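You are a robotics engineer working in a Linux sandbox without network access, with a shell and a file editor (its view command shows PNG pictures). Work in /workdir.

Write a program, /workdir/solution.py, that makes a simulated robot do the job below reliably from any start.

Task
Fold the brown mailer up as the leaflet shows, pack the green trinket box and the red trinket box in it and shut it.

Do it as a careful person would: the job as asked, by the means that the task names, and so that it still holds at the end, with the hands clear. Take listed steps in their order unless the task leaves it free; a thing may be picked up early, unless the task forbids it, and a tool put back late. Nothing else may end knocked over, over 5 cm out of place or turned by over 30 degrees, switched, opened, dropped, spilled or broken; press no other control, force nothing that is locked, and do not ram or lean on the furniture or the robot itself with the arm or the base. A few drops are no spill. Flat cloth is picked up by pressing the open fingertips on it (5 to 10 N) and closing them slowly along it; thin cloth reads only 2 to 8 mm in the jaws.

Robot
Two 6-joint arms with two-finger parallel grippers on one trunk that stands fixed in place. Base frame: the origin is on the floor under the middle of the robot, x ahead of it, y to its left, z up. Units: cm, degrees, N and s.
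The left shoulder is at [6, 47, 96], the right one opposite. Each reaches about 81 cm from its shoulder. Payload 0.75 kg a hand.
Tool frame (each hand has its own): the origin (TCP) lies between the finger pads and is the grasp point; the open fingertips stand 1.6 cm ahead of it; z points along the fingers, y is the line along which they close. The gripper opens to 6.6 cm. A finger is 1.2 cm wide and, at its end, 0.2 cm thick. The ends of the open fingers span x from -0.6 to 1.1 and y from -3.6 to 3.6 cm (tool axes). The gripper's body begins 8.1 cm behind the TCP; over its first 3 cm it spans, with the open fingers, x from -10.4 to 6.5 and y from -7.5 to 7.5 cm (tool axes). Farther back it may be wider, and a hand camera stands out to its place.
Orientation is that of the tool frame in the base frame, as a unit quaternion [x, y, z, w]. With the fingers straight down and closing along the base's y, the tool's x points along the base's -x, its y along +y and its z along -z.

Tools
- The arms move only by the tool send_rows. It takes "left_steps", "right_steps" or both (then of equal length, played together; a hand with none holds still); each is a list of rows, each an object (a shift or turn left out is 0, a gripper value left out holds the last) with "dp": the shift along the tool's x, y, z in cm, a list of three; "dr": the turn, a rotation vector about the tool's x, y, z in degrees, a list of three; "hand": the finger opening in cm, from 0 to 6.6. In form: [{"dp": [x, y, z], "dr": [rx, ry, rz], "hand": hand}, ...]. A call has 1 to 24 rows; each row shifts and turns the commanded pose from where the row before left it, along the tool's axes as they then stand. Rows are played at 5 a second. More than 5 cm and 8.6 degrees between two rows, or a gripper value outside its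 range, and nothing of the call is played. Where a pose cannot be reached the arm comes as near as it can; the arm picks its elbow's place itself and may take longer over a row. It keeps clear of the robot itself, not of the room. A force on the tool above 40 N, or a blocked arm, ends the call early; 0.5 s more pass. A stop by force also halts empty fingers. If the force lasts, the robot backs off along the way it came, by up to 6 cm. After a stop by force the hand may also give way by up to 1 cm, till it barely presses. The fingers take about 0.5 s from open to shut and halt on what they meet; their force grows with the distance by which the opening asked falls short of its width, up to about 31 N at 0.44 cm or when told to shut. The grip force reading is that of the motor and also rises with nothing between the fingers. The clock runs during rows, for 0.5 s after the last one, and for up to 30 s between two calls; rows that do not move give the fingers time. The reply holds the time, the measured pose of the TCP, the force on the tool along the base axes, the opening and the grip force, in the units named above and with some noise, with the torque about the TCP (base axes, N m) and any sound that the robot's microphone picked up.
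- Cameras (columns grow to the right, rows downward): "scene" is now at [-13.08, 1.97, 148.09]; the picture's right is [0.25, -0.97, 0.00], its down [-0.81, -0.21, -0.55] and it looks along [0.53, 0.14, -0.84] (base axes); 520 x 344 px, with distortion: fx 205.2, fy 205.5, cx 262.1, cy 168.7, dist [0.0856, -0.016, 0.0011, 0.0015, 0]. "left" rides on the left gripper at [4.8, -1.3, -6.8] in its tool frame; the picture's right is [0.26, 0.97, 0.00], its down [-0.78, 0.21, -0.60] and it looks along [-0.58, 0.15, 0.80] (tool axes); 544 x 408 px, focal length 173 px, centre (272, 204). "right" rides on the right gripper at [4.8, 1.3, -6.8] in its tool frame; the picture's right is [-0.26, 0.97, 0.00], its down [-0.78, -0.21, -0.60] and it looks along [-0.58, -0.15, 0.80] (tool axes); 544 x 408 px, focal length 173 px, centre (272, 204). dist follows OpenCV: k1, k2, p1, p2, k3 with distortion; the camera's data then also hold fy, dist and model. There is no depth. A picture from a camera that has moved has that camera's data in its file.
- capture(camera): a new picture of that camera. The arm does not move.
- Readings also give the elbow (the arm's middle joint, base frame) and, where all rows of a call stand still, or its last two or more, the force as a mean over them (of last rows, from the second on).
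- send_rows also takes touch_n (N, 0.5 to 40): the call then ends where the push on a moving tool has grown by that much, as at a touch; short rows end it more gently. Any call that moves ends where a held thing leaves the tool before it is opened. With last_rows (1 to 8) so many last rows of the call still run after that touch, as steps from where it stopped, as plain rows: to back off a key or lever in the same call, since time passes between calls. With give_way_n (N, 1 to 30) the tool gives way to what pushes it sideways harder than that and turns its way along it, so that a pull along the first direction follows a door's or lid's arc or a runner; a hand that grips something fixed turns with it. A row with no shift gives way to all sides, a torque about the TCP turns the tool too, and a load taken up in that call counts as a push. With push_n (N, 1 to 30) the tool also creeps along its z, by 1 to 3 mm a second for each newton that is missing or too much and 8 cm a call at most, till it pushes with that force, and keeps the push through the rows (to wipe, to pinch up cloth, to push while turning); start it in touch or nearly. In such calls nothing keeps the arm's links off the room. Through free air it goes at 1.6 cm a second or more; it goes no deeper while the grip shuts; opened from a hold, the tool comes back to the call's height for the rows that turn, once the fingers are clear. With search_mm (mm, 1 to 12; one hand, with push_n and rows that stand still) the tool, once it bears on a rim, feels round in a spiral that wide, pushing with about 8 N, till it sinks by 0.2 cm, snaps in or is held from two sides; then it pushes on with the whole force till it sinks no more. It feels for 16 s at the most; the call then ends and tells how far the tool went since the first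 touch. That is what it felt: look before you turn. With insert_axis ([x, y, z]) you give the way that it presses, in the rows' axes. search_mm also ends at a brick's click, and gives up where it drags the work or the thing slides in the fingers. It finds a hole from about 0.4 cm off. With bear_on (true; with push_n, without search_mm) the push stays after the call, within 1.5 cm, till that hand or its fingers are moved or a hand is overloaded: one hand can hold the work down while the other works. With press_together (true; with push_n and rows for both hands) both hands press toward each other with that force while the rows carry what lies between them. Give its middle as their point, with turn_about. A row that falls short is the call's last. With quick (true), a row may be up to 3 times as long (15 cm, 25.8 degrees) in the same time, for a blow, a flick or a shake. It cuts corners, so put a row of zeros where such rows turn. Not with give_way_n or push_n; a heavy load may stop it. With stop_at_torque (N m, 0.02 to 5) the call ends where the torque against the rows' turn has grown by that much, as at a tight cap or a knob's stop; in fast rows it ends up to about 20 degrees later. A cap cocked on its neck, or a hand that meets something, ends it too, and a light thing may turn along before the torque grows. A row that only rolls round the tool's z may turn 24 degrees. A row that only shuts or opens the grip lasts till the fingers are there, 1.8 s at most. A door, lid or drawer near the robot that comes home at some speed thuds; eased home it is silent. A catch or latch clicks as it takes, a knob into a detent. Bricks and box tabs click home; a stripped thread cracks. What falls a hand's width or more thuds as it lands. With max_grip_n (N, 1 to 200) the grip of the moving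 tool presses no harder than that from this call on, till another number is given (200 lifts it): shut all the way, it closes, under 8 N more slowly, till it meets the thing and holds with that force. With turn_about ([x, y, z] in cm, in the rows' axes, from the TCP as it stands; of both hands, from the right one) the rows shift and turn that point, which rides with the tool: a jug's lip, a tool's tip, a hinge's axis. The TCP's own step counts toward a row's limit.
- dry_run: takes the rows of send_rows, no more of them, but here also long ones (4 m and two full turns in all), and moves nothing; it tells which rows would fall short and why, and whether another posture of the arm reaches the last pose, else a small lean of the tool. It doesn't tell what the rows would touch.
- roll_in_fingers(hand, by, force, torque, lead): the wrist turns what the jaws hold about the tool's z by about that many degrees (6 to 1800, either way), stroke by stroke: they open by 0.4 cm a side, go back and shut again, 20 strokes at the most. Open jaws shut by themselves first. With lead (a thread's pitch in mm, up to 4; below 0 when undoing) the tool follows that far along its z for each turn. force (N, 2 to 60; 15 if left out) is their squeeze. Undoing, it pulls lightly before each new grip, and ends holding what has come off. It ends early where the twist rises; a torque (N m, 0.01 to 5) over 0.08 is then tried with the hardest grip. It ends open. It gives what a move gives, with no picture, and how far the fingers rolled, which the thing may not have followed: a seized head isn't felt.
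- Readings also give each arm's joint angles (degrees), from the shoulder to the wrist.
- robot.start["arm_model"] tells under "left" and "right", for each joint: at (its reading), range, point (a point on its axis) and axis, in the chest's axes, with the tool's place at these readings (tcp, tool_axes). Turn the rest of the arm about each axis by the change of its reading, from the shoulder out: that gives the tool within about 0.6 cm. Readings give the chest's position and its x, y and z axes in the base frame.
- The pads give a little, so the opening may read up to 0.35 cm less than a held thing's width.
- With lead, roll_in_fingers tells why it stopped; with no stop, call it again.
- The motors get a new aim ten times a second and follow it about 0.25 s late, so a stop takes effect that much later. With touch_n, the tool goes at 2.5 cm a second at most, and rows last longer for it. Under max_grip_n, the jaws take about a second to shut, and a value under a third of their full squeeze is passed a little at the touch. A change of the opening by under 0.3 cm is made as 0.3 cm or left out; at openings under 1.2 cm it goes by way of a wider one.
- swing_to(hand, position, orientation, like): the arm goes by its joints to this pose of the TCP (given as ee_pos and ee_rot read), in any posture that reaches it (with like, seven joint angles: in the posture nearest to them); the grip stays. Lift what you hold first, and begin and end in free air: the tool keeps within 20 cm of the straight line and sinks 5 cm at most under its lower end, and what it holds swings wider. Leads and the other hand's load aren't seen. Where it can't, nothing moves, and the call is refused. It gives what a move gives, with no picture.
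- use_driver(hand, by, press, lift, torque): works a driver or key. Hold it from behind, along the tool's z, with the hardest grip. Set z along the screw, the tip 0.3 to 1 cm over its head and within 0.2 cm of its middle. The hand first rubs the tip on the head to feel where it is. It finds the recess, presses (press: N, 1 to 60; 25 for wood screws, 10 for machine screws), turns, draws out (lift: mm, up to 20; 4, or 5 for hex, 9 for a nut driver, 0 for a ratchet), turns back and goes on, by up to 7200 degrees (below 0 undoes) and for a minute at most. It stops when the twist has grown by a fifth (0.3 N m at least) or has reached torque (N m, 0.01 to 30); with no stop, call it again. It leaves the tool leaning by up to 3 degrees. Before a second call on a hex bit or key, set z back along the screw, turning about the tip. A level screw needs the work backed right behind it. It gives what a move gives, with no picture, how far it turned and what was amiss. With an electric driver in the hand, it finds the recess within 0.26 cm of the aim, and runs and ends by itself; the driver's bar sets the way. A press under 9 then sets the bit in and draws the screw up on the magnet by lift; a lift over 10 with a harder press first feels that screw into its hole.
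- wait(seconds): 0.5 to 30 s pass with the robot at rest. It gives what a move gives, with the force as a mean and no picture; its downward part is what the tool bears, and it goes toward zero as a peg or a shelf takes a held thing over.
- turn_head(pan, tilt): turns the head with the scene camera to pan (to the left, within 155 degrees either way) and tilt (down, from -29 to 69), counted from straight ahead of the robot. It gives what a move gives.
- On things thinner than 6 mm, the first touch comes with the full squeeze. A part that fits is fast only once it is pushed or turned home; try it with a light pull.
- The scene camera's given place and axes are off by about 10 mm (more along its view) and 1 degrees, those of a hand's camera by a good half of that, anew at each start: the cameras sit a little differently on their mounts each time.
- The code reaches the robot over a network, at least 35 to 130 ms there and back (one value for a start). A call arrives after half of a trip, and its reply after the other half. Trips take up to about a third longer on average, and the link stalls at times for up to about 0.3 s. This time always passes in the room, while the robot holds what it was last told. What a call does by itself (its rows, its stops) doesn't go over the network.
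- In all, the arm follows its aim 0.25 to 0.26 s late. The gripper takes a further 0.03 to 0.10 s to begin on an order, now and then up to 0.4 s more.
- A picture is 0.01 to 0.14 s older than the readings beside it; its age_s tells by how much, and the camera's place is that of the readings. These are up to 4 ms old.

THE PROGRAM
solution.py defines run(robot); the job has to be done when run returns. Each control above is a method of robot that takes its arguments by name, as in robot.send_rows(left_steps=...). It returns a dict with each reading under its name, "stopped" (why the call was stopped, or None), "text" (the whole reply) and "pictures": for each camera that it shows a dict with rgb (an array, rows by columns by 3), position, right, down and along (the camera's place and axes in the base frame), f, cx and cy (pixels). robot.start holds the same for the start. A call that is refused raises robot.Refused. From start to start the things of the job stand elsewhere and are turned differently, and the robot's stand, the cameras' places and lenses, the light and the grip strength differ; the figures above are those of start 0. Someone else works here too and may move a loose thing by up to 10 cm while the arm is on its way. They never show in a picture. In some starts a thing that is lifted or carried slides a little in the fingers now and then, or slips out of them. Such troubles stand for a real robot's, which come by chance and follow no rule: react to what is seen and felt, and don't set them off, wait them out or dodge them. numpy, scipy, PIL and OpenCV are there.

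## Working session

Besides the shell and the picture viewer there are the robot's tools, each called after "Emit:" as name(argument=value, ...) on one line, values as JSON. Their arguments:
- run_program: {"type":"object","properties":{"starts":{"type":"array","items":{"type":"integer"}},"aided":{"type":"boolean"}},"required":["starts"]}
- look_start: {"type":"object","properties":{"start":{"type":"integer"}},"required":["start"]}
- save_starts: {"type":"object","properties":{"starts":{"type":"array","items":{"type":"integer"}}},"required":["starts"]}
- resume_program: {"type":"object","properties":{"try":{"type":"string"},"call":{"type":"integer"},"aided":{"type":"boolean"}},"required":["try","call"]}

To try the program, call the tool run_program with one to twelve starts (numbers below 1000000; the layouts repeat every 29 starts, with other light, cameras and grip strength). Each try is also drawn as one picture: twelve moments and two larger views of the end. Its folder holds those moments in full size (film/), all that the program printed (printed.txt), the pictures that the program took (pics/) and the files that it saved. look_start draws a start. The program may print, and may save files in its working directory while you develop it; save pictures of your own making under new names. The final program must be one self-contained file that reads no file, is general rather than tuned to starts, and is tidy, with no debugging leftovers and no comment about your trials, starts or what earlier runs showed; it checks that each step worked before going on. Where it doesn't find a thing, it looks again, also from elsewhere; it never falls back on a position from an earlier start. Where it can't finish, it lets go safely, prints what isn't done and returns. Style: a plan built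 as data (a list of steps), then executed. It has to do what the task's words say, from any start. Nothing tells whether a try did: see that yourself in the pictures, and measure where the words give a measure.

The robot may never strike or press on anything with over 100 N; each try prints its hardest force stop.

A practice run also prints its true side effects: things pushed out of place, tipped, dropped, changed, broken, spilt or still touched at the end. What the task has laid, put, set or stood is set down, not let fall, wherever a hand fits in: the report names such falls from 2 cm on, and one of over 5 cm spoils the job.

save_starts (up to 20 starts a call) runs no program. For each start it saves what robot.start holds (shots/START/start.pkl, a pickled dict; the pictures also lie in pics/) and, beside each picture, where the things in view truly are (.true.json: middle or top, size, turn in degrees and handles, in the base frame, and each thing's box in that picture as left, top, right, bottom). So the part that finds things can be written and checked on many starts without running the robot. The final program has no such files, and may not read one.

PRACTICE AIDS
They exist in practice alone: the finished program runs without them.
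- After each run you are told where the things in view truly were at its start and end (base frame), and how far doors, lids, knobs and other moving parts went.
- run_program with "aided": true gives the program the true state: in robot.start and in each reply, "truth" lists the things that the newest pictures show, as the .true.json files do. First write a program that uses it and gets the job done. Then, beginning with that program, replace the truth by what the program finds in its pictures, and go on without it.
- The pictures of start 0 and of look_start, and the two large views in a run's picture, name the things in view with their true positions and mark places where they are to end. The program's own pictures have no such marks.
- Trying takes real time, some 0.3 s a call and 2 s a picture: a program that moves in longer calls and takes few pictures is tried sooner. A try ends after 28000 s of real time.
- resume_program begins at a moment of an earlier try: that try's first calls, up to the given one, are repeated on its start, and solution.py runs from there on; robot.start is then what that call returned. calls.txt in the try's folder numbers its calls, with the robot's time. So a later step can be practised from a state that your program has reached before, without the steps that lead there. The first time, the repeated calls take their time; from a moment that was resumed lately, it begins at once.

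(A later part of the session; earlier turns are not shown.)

```bash
cd /workdir/v2 && cat arm.py calib.py plan.py
```

```text
TIP = np.array([0.38, 0, 1.51])
STIFF = np.radians([75, 275, 235, 52, 190, 25])
MOST_SAG = np.array([1.0, 2.7, 2.1, 1.3, 1.5, 1.7])
class Trouble(Exception):
    """A step can't go on as planned."""
class NoRoom(Trouble):
    """The hands can't do a step where the mailer lies."""
class NoWay(Trouble):
    """An arm finds no free way."""
class Slipped(Trouble):
    """What the jaws held has left them."""
class Lost(Exception):
    """The mailer can't be made out in the pictures."""
class Moved(Trouble):
    """A thing isn't where it was seen."""
def jacobian(h, q, point=None):
    p, R, ax, pt = chain(h, q); p = p + R @ TIP if point is None else point
    return np.vstack([np.cross(ax, p - pt).T * math.pi / 180, ax.T])

def wrench(force=None, at=(0, 0, 0), moment=0.0):
    """Force and moment about the point between the fingertips, for a force that acts that far from it."""
    force = np.zeros(3) if force is None else np.asarray(force, float)
    return force if len(force) == 6 else np.r_[force, np.cross(at, force) + moment]

class Arm:
    """One arm. Its poses are true poses of the point between the fingertips."""
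    def __init__(s, h):
        s.h = h; s.zero = np.zeros(6); s.base = np.zeros(3); s.tip = TIP.copy(); s.cam_p = CAM_P[h]; s.cam_R = CAM_R[h]
        s.band = np.array([0.28, 0.7, 0.26, 0.2, 0.18, 0.28]); s.planted = s.gripping = s.unsure = False; s.held = None; s.sag = np.zeros(6); s.side = np.zeros(6); s.load = np.zeros(3)
    def read(s, rep):
        s.raw = np.array(rep[s.h + '_ee_pos'], float), Rot.from_quat(rep[s.h + '_ee_rot']).as_matrix()
        j = joints(rep, s.h); p, R = chain(s.h, j)[:2]; J = jacobian(s.h, j, p)[:3]
        s.q = j + J.T @ np.linalg.solve(J @ J.T + 0.05 * np.eye(3), s.raw[0] - p); s.raw = s.raw[0], chain(s.h, s.q)[1]
        s.opening = rep[s.h + '_opening']; s.force = np.array(rep[s.h + '_ft_force'], float); s.squeeze = rep[s.h + '_grip_force']
    def pose(s, q=None):
        p, R = chain(s.h, (s.q if q is None else q) + s.zero)[:2]; return p + R @ s.tip + s.base, R
    def solve(s, p, R):
        q = ik(s.h, np.asarray(p) - R @ s.tip - s.base, R); return None if q is None else q - s.zero
    def camera(s, q=None):
        p, R = s.pose(q); return p + R @ (s.cam_p - TIP), R @ s.cam_R
    def give(s, q, load):
        return jacobian(s.h, q).T @ (load * np.repeat([180 / math.pi, 1], 3)) / 100 / STIFF
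    def aims(s, path, loads):
        """Joint commands that make up for sag and friction and press with the given loads."""
        out, side, last = [], s.side.copy(), s.q
        for q, load in zip(path, loads):
            side = np.clip(side + (q - last) / 0.08, -1, 1) * (not s.planted); last, s.load = q, wrench(load)
            out.append(q + s.give(q, s.load) + s.sag + s.band * side)
        s.side, s.goal = side, last
        return out

class Rig:
    """The robot, seen as two calibrated arms."""
    def __init__(s, robot):
        s.robot = robot; s.clicks = 0; s.head = None; s.left, s.right = s.arms = Arm('left'), Arm('right'); s.take(robot.start)
        for a in s.arms: s.sync(a)
    def other(s, a): return s.arms[a is s.left]
    def take(s, rep):
        s.clicks += sum(line.count('click') for line in rep.get('text', '').splitlines() if 'heard' in line)
        if 'left_ee_pos' in rep:
            for a in s.arms: a.read(rep)
        record(s, rep)
        return rep
    def sync(s, a):
        a.cmd, a.goal, a.side, a.load = a.raw, a.q.copy(), np.zeros(6), np.zeros(3)
    def command(s, a, pose, q):
        """Set the commanded pose by a swing, in the posture nearest to q. Returns whether the swing got there."""
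        rep = s.take(s.robot.swing_to(hand=a.h, position=pose[0].tolist(), orientation=Rot.from_matrix(pose[1]).as_quat().tolist(), like=[q[0], q[1], 0, *q[2:]]))
        a.unsure = bool(rep['stopped']); a.cmd = a.raw if a.unsure else pose[:2]
        return not a.unsure
    def swing(s, a, q):
        s.command(a, chain(a.h, q), q); a.goal, a.side, a.load = np.array(q, float), np.zeros(6), np.zeros(3)
    def resume(s, poses):
        """A stop drops the commands to somewhere near the tools. Set them to these poses again."""
        for a in s.arms: a.cmd, a.unsure = a.raw, True
        with contextlib.suppress(s.robot.Refused):
            for _ in range(3):
                if all(s.command(a, pose, a.q) for a, pose in poses): return
    def make_sure(s, a):
        """After a stop or a row that fell short the commanded pose is known only roughly; a small swing sets it anew."""
        if a.unsure:
            with contextlib.suppress(s.robot.Refused): s.swing(a, a.q + a.sag - [0, 0.5, 0, 0, 0, 0]); a.goal = a.q.copy()
    def script(s, aims):
        """The rows of one call toward the first of these aims, each with the number of its aim and the poses that it commands. aims: [{arm: (position, axes, opening)}]."""
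        script = []
        for i, aim in enumerate(aims):
            gaps = {a: (p - a.cmd[0], rv(R @ a.cmd[1].T)) for a, (p, R, _) in aim.items()}
            parts = math.ceil(max(max(np.linalg.norm(d) / 4.9, np.linalg.norm(w) / 8.4, 0.1) for d, w in gaps.values()))
            if len(script) + parts > 24: break
            for _ in range(parts):
                script.append((i, {}, {}))
                for a, (d, w) in gaps.items():
                    pos, R = a.cmd; a.cmd = script[-1][2][a] = pos + d / parts, rot(w / parts) @ R
                    script[-1][1][a] = row = {'dp': (R.T @ d / parts).tolist(), 'dr': (R.T @ w / parts).tolist()}
                    if aim[a][2] is not None: row['hand'] = float(np.clip(aim[a][2], 0, 6.6))
            for a in aim: a.cmd = aim[a][:2]
        return script
    def play(s, plans, **options):
        """plans: {arm: [(joints, opening or None, load)]}, one entry for each row. A flap that leaves a hand which only pushes it doesn't end them."""
        aims = [{} for _ in range(max(map(len, plans.values())))]; patience = 4
        for a, plan in plans.items():
            joints, openings, loads = zip(*plan, *[(plan[-1][0], None, plan[-1][2])] * (len(aims) - len(plan)))
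            for aim, q, opening in zip(aims, a.aims(joints, loads), openings): aim[a] = *chain(a.h, q)[:2], opening
        while aims:
            resting = {a: a.cmd for a in s.arms}; script = s.script(aims)
            rep = s.take(s.robot.send_rows(**{a.h + '_steps': [rows[a] for _, rows, _ in script] for a in aims[0]}, **options))
            stop = rep['stopped'] or ''; short = ' '.join(text for name, text in rep.items() if 'out of reach' in name); slipped = 'held thing left' in stop
            row = re.search(r'row (\d+)', stop or short); reached, _, poses = script[min(int(row[1]) if row else 24, len(script)) - 1]
            if stop or short: log('STOP', stop[:80], [v for k, v in rep.items() if 'out of reach' in k])
            if slipped and patience and not any(a.gripping and a.h + ' hand' in stop for a in s.arms):
                s.resume(sorted({**resting, **poses}.items(), key=lambda entry: entry[0].h + ' hand' in stop)); aims = aims[reached:]; patience -= 1
            elif stop:
                for a in s.arms: s.sync(a); a.unsure = True
                raise (Slipped if slipped else Trouble)(stop)
            elif short:
                for a, pose in poses.items(): s.sync(a); a.cmd, a.unsure = pose, True
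                raise Trouble('a pose is out of reach')
            else: aims = aims[reached + 1:]
    def rows(s, a, marks, speed=3.5, turn=6.0, straight=True):
        """Rows through the marks (position, axes[, opening[, load]]), straight or by the joints."""
        out, q0, load0 = [], a.goal, wrench(a.load)
        for mark in marks:
            p, R, opening, load = (*mark, None, None)[:4]; load = wrench(load)
            q1 = a.solve(p, R); p0, R0 = a.pose(q0); w = rv(R @ R0.T)
            if q1 is None: raise Trouble('a pose is out of reach')
            if straight:
                n = max(1, math.ceil(max(np.linalg.norm(p - p0) / speed, np.linalg.norm(w) / turn, np.linalg.norm((load - load0)[:3]) / 4) - 1e-6))
                path = [a.solve(p0 + (p - p0) * t, rot(w * t) @ R0) for t in np.arange(1, n + 1) / n]
                if any(q is None for q in path): raise Trouble('a path is out of reach')
            else:
                path = s.blend(a, q0, q1, speed, turn); n = len(path)
            out += [(q, opening if i == 0 else None, load0 + (load - load0) * (i + 1) / n) for i, q in enumerate(path)]
            q0, load0 = q1, load
        return out
    def blend(s, a, q0, q1, speed=3.5, turn=6.0):
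        poses = [a.pose(q0 + (q1 - q0) * t) for t in np.linspace(0, 1, 9)]
        n = max(1, math.ceil(8 * max(max(np.linalg.norm(u[0] - v[0]) / speed, np.linalg.norm(rv(u[1].T @ v[1])) / turn) for u, v in zip(poses, poses[1:]))))
        return [q0 + (q1 - q0) * (i + 1) / n for i in range(n)]
    def move(s, a, marks, speed=3.5, turn=6.0, straight=True, **options):
        a.planted = False
        s.play({a: s.rows(a, marks, speed, turn, straight)}, **options)
    def settle(s, a, tol=0.1, tries=4):
        """In free air: bring the tool to its goal, and learn how the arm sags here."""
        for _ in range(tries):
            miss = a.goal - a.q; off = jacobian(a.h, a.q) @ miss
            if np.linalg.norm(off[:3]) < tol and np.linalg.norm(off[3:]) < 1.0: return
            a.sag = np.clip(a.sag + 0.7 * miss, -MOST_SAG, MOST_SAG); s.play({a: [(a.goal, None, np.zeros(3))]})
    def press(s, a, load, opening=None, **options):
        """Bear with this load on what the fingers touch now."""
        a.goal, a.planted = a.q.copy(), True
        s.play({a: s.rows(a, [(*a.pose(), opening, load)])}, **options)
    def grip(s, a, opening, **options):
        s.play({a: [(a.goal, opening, a.load), (a.goal, None, a.load)]}, **options)
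    def picture(s, name): return s.take(s.robot.capture(camera=name))['pictures'][name]

def finger_pixels(h, mount, X, view):
    x = (X - CAM_P[h] - mount[:3]) @ (rot(mount[3:]) @ CAM_R[h]); return view.c + view.f * x[..., :2] / x[..., 2:]
def finger_edges(h, mount, opening, view):
    U, N = [], []
    for side in (1, -1):
        P = (FINGER + [0, opening / 2, 0]) * [1, side, 1]
        for i, t in ((0, np.linspace(0.06, 0.94, 14)), (2, np.linspace(0.25, 0.75, 5)), (3, np.linspace(0.06, 0.94, 18))):
            u = finger_pixels(h, mount, P[i] + (P[i + 1] - P[i]) * t[:, None], view); d = unit(u[-1] - u[0])
            U.append(u); N.append(np.tile(np.array([-d[1], d[0]]) * side, (len(t), 1)))
    return np.vstack(U), np.vstack(N)
def finger_mask(a, view, opening):
    mask = np.zeros(view.rgb.shape[:2], np.uint8)
    body = np.vstack([FINGER, [[1.5, 0.3, -1.5], [2.3, 0.5, -3.2], [2.3, 2.2, -3.2], [-1.9, 2.2, -4.4], [-1.9, 0.6, -4.4], [2.4, 0.6, -5.8], [2.4, 2.2, -5.8]]])
    for side in (1, -1):
        x = ((body + [0, opening / 2, 0]) * [1, side, 1] - a.cam_p) @ a.cam_R; u = view.c + view.f * x[:, :2] / np.maximum(x[:, 2:], 0.4)
        for part in (u[:6], u[[0, 4, 5, 6, 7, 8, 9, 10, 11]]): cv2.fillConvexPoly(mask, cv2.convexHull(np.round(part).astype(np.int32)), 1)
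    return cv2.dilate(mask, np.ones((3, 3), np.uint8))
def find_mount(a, shots):
    """Where the camera sits on the hand, from the fingers' outline. shots: [(opening, view)]."""
    view = shots[0][1]; groups = {}
    for opening, v in shots: groups.setdefault(round(opening), []).append((opening, v.rgb))
    images = [(np.mean([o for o, _ in g]), np.max([im for _, im in g], 0).astype(np.float32).mean(-1)) for g in groups.values()]
    mount, rng = np.zeros(6), np.random.default_rng(0); sd = np.array([0.55, 0.55, 0.6, 0.45, 0.45, 0.45])
    for width, spread, count in ((5, 1.0, 700), (3, 0.3, 250), (1.5, 0.1, 200)):
        soft = [(o, cv2.GaussianBlur(np.log(g + 10), (0, 0), width * 0.7)) for o, g in images]
        def score(x):
            edges = [(g, *finger_edges(a.h, x, o, view)) for o, g in soft]
            return sum(np.clip(sample(g, U + N * width) - sample(g, U - N * width), -1, 1).sum() for g, U, N in edges)
        best = score(mount)
        for i in range(count):
            x = rng.normal(size=6) * sd * spread if spread == 1 and i < 400 else mount + rng.normal(size=6) * sd * spread * 0.3
            if score(x) > best: best, mount = score(x), x
    for reach in (7, 5, 3, 3):
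        found, t = [], np.arange(-reach, reach + 0.01, 0.25)
        for o, g in images:
            U, N = finger_edges(a.h, mount, o, view); line = sample(cv2.GaussianBlur(g, (0, 0), 0.6), U[:, None] + N[:, None] * t[:, None])
            d = line[:, 4:] - line[:, :-4]; top = d.max(1, keepdims=True)
            w = np.maximum(d - 0.6 * top, 0) * (abs(np.arange(d.shape[1]) - d.argmax(1)[:, None]) < 6)
            found.append((o, U + N * ((w * t[2:-2]).sum(1) / (w.sum(1) + 1e-9))[:, None], N, ramp(top[:, 0], 5, 20)))
        miss = lambda x: np.concatenate([((finger_edges(a.h, x, o, view)[0] - T) * N).sum(1) * w for o, T, N, w in found] + [0.3 * x / sd])
        for _ in range(3):
            r = miss(mount); J = np.array([(miss(mount + 1e-3 * e) - r) * 1e3 for e in np.eye(6)]).T
            w = 1 / (1 + (r * 5 / reach) ** 2); w[-6:] = 1; mount = mount - np.linalg.solve(J.T @ (J * w[:, None]), J.T @ (w * r))
    a.cam_p, a.cam_R = CAM_P[a.h] + mount[:3], rot(mount[3:]) @ CAM_R[a.h]
    log('mount', a.h, fmt(mount, 2), '%.2f' % np.median(abs(r)))
    return np.median(abs(r)) < 0.6

def calibrate(rig, m, views):
    """Joint offsets of both arms and the flat blank's place, from views of it."""
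    n = 12; sd = np.r_[5.0, 5, 10, np.tile([2.0, 1.2, 1.5, 3.5, 3, 2.5] + [0.1] * 3 + [0.06] * 3, 2)]; x = np.zeros(3 + 2 * n); m0 = m.copy()
    def apply(x):
        for a, y in zip(rig.arms, x[3:].reshape(2, n)): a.zero, a.base, a.tip = y[:6], y[6:9], TIP + y[9:]
        return Mailer(m0.pos + [x[0], x[1], 0], Rz(x[2]) @ m0.R)
    for reaches, sure in (((36, 26, 18, 12, 8, 5, 3), (1.5, 4.0)), ((14, 9, 6, 4, 3), (0.7, 1.5)), ((5, 3, 3), (0.7, 1.5))):
        seen = []
        for v in views:
            v.eye0, v.axes0 = v.eye, v.axes = v.arm.camera(v.q); v.info = np.diag(1 / np.repeat(sure, 3) ** 2)
            C = fit(m, [v], {}, reaches, (1e-3, 1e-3), (1e-3, 1e-3), False)[1][-6:, -6:]
            if v.support > 30: seen.append((v, (v.eye - m.pos) @ m.R, m.R.T @ v.axes, np.linalg.cholesky(np.linalg.inv(4 * C + np.diag(np.repeat([0.05, 0.1], 3) ** 2))).T))
        def miss(x):
            mm = apply(x); out = []
            for v, eye, axes, W in seen:
                e, A = v.arm.camera(v.q); out.append(W @ np.r_[e - mm.pos - mm.R @ eye, rv(A @ (mm.R @ axes).T)])
            return np.array(out).reshape(-1, 6)
        for it in range(8):
            r = miss(x); J = np.array([(miss(x + 1e-2 * e) - r).ravel() * 100 for e in np.eye(len(x))]).T
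            size = np.linalg.norm(r, axis=1); w = np.repeat(1 / (1 + (size / max(3.0, 1.5 * np.median(size))) ** 2) ** 2, 6)
            x = x - np.linalg.solve(J.T @ (J * w[:, None]) + np.diag(1 / sd ** 2), J.T @ (w * r.ravel()) + x / sd ** 2)
        m = apply(x)
    log('cal', fmt(size), [int(v.support) for v in views]); log('cal', fmt(x[:3]), '|', fmt(x[3:9]), '|', fmt(x[15:21]))
    return m, [sum(v.arm is a and e < 5 for (v, *_), e in zip(seen, size)) for a in rig.arms]

LIMITS = np.array([[-170, 170], [-100, 68], [10, 170], [-171, 171], [12, 122], [-171, 171]])
def _skin():
    g = np.mgrid[-20:20:0.9, -11:27:0.9].reshape(2, -1).T; k = LABELS[((g[:, 1] + 13) * 20).astype(int), ((g[:, 0] + 21) * 20).astype(int)]
    half = len(RIM) // 2
    return np.vstack([np.c_[g, 0 * k][k >= 0], RIM[:half] * [1, 1, 0]]), np.r_[k[k >= 0], RIM_OWNER[:half]]
SKIN, SKIN_OWNER = _skin()
def skin(m):
    R, t = m.frames()[:2]; return np.einsum('nij,nj->ni', R[SKIN_OWNER], SKIN) + t[SKIN_OWNER]
BODY = np.array([[-0.5, 0, -10.35, 1.8, 7.5, 1.1], [-5.3, 0, -13.1, 5.9, 2.3, 2.2], [3.4, 0, -9.9, 2.6, 2.4, 1.0], [-1, 0, -20, 3.4, 3.8, 5.0]])
BODY_POINTS = np.vstack([b[:3] + b[3:] * np.stack(np.meshgrid(*[np.linspace(-1, 1, int(h / 1.6) + 2) for h in b[3:]]), -1).reshape(-1, 3) for b in BODY])
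@functools.lru_cache(None)
def finger_points(opening, step=0.25):
    s = np.r_[np.arange(-0.1, 3, step), np.arange(3, 7.6, 2 * step)]
    return np.vstack([np.c_[x, b * (opening / 2 + y), -s] for x in (np.minimum(0.5 + 0.26 * s, 2.2), -np.minimum(0.5 + 0.4 * s, 3.0)) for b in (1, -1) for y in (0.095 * s, np.minimum(0.22 + 0.43 * s, 2.5))])
def hand_gaps(X, opening):
    """Distances of points (in the tool's axes, from between the fingertips) to the fingers and to the hand's body."""
    u, s, big = abs(X[:, 1]) - opening / 2, -X[:, 2], np.maximum; t = np.minimum(s, 6.3); x = abs(X[:, 0] + 0.07 * t) - 0.5 - 0.33 * t
    finger = big(big(big(0.095 * s - u, (u - 0.22 - 0.43 * s) * 0.92), big(u - 2.5, x * 0.95)), big(-0.1 - s, s - 9.3))
    return finger, functools.reduce(np.minimum, [box_gap(X - b[:3], b[3:]) for b in BODY])
def box_gap(X, half):
    d = abs(X) - half; return np.maximum(np.maximum(d[:, 0], d[:, 1]), d[:, 2])
class Posture:
    """The room that an arm takes up: points of its fingers, of its hand's body and of its forearm's middle line."""
    def __init__(s, a, q, opening):
        p, s.R, _, pivots = chain(a.h, q + a.zero); s.p = p + s.R @ a.tip + a.base; s.q, s.opening, s.held = q, opening, a.held
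        s.fingers = s.p + finger_points(round(opening, 1), 0.5) @ s.R.T; s.body = s.p + BODY_POINTS @ s.R.T
        s.forearm = pivots[2] + (pivots[3] - pivots[2]) * np.linspace(0, 1, 13)[:, None]
    def near(s, X):
        """Which of the points are near the hand, and their distances to its fingers and to its body."""
        X = (X - s.p) @ s.R; close = box_gap(X - [-2, 0, -12], np.array([14.5, 13.5, 17])) < 0
        return close, *hand_gaps(X[close], s.opening)
    def apart(s, taken, least=-np.inf):
        """By how much the arm is clearer than it has to be of the room that the other one takes."""
        hand, forearm = taken; _, fingers, body = s.near(hand); gap = min(body.min(initial=9) - 1.7, fingers.min(initial=9) - 1.0)
        if gap < least: return gap
        return min(gap, np.min(hand_gaps((forearm - s.p) @ s.R, s.opening)) - 6.0, cdist(np.vstack(taken), s.forearm[4::2]).min() - 6.0)
def thinned(X, size): return X[np.unique(np.round(X / size), axis=0, return_index=True)[1]]
def sweep(postures):
    """The room that an arm takes up in several postures: points of the hand and of the forearm."""
    return thinned(np.vstack([x for p in postures for x in (p.fingers, p.body)]), 1.2), thinned(np.vstack([p.forearm for p in postures]), 2.0)
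def standing(a): return sweep([Posture(a, a.q, a.opening)])

class World:
    """The mailer, the table's edge, and the other things as boxes (centre, axes, half size)."""
    def __init__(s, m):
        s.m = m; s.edge = None; s.pressed, s.clicks = collections.Counter(), collections.Counter(); s.packed, s.fallen = set(), set(); s.stage = s.board_home = None; s.parked = s.lid_down = False; s.tries = collections.Counter(); s.tried, s.failed = [], []; s.things = {'platform': (np.array([0, 0, 74.0]), np.eye(3), np.array([18.8, 70, 9.3]))}
    def having(s, m):
        """The same world with the mailer, and what is packed in it, in another place or shape."""
        other, turn = copy.copy(s), m.R @ s.m.R.T; other.m, other.things = m, dict(s.things)
        for name in s.packed:
            centre, axes, half = s.things[name]; other.things[name] = m.pos + turn @ (centre - s.m.pos), turn @ axes, half
        return other
    def gaps(s, posture, cloud, touch):
        fingers, body = posture.fingers, posture.body
        yield min(body[:, 2].min() - TABLE_Z - 1.2, 9 if 'table' in touch else fingers[:, 2].min() - TABLE_Z - 0.2)
        close, finger_gap, body_gap = posture.near(cloud[0]); allowed = np.array([n in touch for n in NAMES])
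        yield min(body_gap.min(initial=9) - 0.7, finger_gap[~allowed[cloud[1][close]]].min(initial=9) - 0.4)
        yield cdist(cloud[0][cloud[0][:, 2] > posture.forearm[:, 2].min() - 7], posture.forearm[5:]).min(initial=9) - 5.4
        for name, (centre, axes, half) in s.things.items():
            yield min(box_gap((body - centre) @ axes, half).min() - 1.0, box_gap((posture.forearm - centre) @ axes, half).min() - 5.0,
                      9 if name in touch else box_gap((fingers - centre) @ axes, half).min() - 0.6)
        if posture.held:
            centre, axes, half = posture.held; yield min(box_gap(((cloud[0] - posture.p) @ posture.R - centre) @ axes, half).min(), posture.p[2] - TABLE_Z - 4.0) - 0.5
    def room(s, posture, cloud=None, touch=(), other=None, least=-np.inf):
        """By how much the arm is clearer than it has to be. touch: what the fingers may meet."""
        room = posture.apart(other, least) if other else 9.0
        for gap in s.gaps(posture, cloud or cloud_of(s.m), touch):
            if room < least: break
            room = min(room, gap)
        return room

class Mark:
    """A pose on a stroke, with the mailer's shape there, what the fingers may touch and how they push. alone: the other hand isn't there yet."""
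    def __init__(s, p, R, opening, m, touch=(), load=None, alone=False):
        s.p, s.R, s.opening, s.m, s.touch, s.load, s.alone = p, R, opening, m, touch, np.zeros(3) if load is None else load, alone
    def __iter__(s): return iter((s.p, s.R, s.opening, s.load))
def cloud_of(m):
    """Points all over the mailer, and the panel that each belongs to."""
    if isinstance(m, tuple): return m
    if 'cloud' not in m.memo(): m.known['cloud'] = skin(m), SKIN_OWNER
    return m.known['cloud']
def joined(shapes):
    X, owner = map(np.concatenate, zip(*map(cloud_of, shapes))); ix = np.unique(np.c_[np.round(X / 0.6), owner], axis=0, return_index=True)[1]
    return X[ix], owner[ix]
def strain(q):
    """How awkward a posture is: stretched, near a joint's stop or near the wrist's dead point."""
    return (max(0, 45 - q[2]) / 20) ** 2 + (max(0, 30 - q[4]) / 14) ** 2 + (max(0, q[1] - 58) / 9) ** 2 + (max(0, abs(q[5]) - 140) / 40) ** 2 + (max(0, q[2] - 140) / 15) ** 2
def allowed(q, slack=0.0): return q is not None and (q > LIMITS[:, 0] - slack).all() and (q < LIMITS[:, 1] + slack).all()
def reach_cost(a, p, R):
    q = a.solve(p, R); return strain(q) if allowed(q, 6) else np.inf
def tightness(gap): return 2.5 * max(0, 1 - gap) ** 2

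BRACE = 0.55
def commanded(a, posture, load): return Posture(a, posture.q + a.give(posture.q, wrench(load)), posture.opening)
class Stroke:
    """A way for one arm through some marks. It may come with the stroke by which the other arm holds the mailer."""
    def __init__(s, arm, marks, postures, cost, gap):
        s.arm, s.marks, s.postures, s.cost, s.gap, s.hold = arm, marks, postures, cost, gap, None
    def taken(s): return sweep([p for p, k in zip(s.postures, s.marks) if not k.alone])
    def aimed(s): return sweep([commanded(s.arm, p, k.load) for p, k in zip(s.postures, s.marks) if not k.alone])
    def leeway(s, b, posture):
        """By how much the arms' commands are clear of each other while this one pushes and the other one, in that posture, leans against it."""
        push = max((k.load[:2] for k in s.marks), key=np.linalg.norm)
        return commanded(b, posture, np.r_[-BRACE * push, -22]).apart(s.aimed) + 1.3
def joints_for(a, marks):
    out = []
    for k in marks:
        q = a.solve(k.p, k.R)
        if not allowed(q) or (out and abs(q - out[-1]).max() > 100): return None
        out.append(q)
    return out
def strokes(w, options, other=None, least=-0.25, limit=9.0):
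    """The strokes that are within reach and clear, cheapest first. options: (cost, arm, function that gives the marks, the strain in that cost)."""
    ready = []
    for n, (cost, a, make, counted) in enumerate(sorted(options, key=lambda option: option[0])):
        while ready and ready[0][0] <= cost: yield heapq.heappop(ready)[2]
        if cost > limit: break
        marks = make(); joints = joints_for(a, marks)
        if joints is None: continue
        cost += max(map(strain, joints)) - counted + 0.35 * sum(h == a.h and np.trace(R.T @ marks[-1].R) > 2.995 for h, R in w.failed); gap, postures = 1.0, []
        for k, q in list(zip(marks, joints))[::-1]:
            postures.insert(0, Posture(a, q, k.opening)); gap = min(gap, w.room(postures[0], cloud_of(k.m), k.touch, None if k.alone else other, least))
            if gap < least: break
        else:
            cost += tightness(gap); heapq.heappush(ready, (cost, n, Stroke(a, marks, postures, cost, gap)))
    yield from (stroke for cost, _, stroke in sorted(ready) if cost <= limit)
def choose(w, options, **limits):
    for stroke in strokes(w, options, **limits): return stroke
    raise NoRoom('there is no room for the hand')
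def choose_beside(rig, w, a, options):
    """The stroke for one hand while the other one stays where it is."""
    b = rig.other(a); holder = Posture(b, b.q, b.opening)
    found = itertools.islice(strokes(w, [o for o in options if o[1] is a], sweep([holder]), least=-0.9, limit=16), 5); best = None
    for stroke in found:
        if best and stroke.cost > best.cost: break
        stroke.cost += 3 * max(0, -stroke.leeway(b, holder))
        if not best or stroke.cost < best.cost: best = stroke
    if best is None: raise NoRoom('there is no room for the hand')
    return best
def choose_pair(rig, w, options, holders, in_step=False, least=-0.25):
    """A stroke for one hand, and one by which the other hand holds the mailer. holders(arm, stroke) gives the options for that."""
    best, cost, pools = None, 12.0, {}
    for stroke in itertools.islice(strokes(w, options, limit=8), 30):
        if stroke.cost + 0.3 > cost: break
        b = rig.other(stroke.arm)
        if b not in pools: pools[b] = itertools.tee(itertools.islice(strokes(w, holders(b, stroke), limit=5), 400), 1)[0]
        for hold in copy.copy(pools[b]):
            if stroke.cost + hold.cost > cost - 0.1: break
            gap = 1.0
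            for i, (k, posture) in enumerate(zip(hold.marks[::-1], hold.postures[::-1])):
                if gap > least and not k.alone: gap = min(gap, posture.apart(sweep([stroke.postures[-1 - i]]) if in_step else stroke.taken, least))
            total = stroke.cost + hold.cost + tightness(gap - least - 0.25)
            if gap > least and total < cost and not in_step: total += 3 * max(0, -stroke.leeway(b, hold.postures[-1]))
            if gap > least and total < cost: best, stroke.hold, cost = stroke, hold, total
    if best is None: raise NoRoom('there is no room for both hands')
    best.cost = cost
    return best
@functools.lru_cache(None)
def attitudes(leans, turn, around=30):
    """Tool axes that point down with these leans, in all directions and spun about the fingers."""
    return [(lean, rot(lean * np.array([cosd(az), sind(az), 0])) @ np.diag([-1.0, 1, -1]) @ Rz(spin))
            for lean in leans for az in range(0, 360 if lean else 1, around) for spin in range(0, 360, turn)]

def raised(a, q, height, radius=99.0):
    """The posture with the fingertips at least that high, and the wrist no farther out than radius."""
    p, R = a.pose(q); p = p + max(0, TABLE_Z + height - p[2]) * UP; wrist = p - R[:, 2] * (HAND + 1.5) - SH[a.h]
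    r = math.hypot(*wrist[:2]); p[:2] -= wrist[:2] / r * max(0, r - min(radius, math.sqrt(max(58.5 ** 2 - wrist[2] ** 2, 100))))
    up = a.solve(p, R)
    return up if allowed(up, 2) and abs(up - q).max() < 110 else q
def route(w, a, q1, opening, other, margin):
    """Postures that lead from the arm's goal to q1 through free air."""
    q0, best = a.goal, (-np.inf, None)
    room = lambda q: min(w.room(Posture(a, q, o), other=other) for o in {round(opening, 1), round(a.opening, 1)})
    ends = [(a.pose(q)[0], room(q)) for q in (q0, q1)]
    for h0, h1, radius in [(0, 0, 99)] + [(h, k, r) for r in (99, 40, 28) for h, k in ((10, 10), (17, 17), (26, 0), (0, 26), (26, 26), (32, 32))]:
        via = [q0, raised(a, q0, h0), raised(a, q0, h0, radius), raised(a, q1, h1, radius), raised(a, q1, h1), q1]; worst = np.inf
        for u, v in zip(via, via[1:]):
            n = int(abs((v - u) * [1, 1, 0.9, 0.4, 0.45, 0.25]).max() / 1.6)
            for t in np.arange(1, n + 1) / max(n, 1):
                if worst < best[0]: break
                q = u + (v - u) * t; p = a.pose(q)[0]
                worst = min(worst, room(q) - min([margin] + [gap - 0.3 + 0.2 * np.linalg.norm(p - end) for end, gap in ends]))
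        if worst > best[0]: best = worst, [v for u, v in zip(via, via[1:]) if abs(v - u).max() > 0.01]
        if worst >= 0: break
    if best[0] < 0.1 - margin: raise NoWay('there is no free way for the %s arm' % a.h)
    return best[1]
def travel(rig, w, a, q1, opening=None, margin=1.5):
    """Take the arm through free air to the posture q1."""
    rig.make_sure(a); rows, q0 = [], a.goal; a.planted = False
    for q in route(w, a, q1, a.opening if opening is None else opening, standing(rig.other(a)), margin):
        rows += [(v, None, np.zeros(3)) for v in rig.blend(a, q0, q)]; q0 = q
    rows += [(q1, None, np.zeros(3))]; rows[len(rows) // 2] = (rows[len(rows) // 2][0], opening, np.zeros(3))
    rig.play({a: rows})
```

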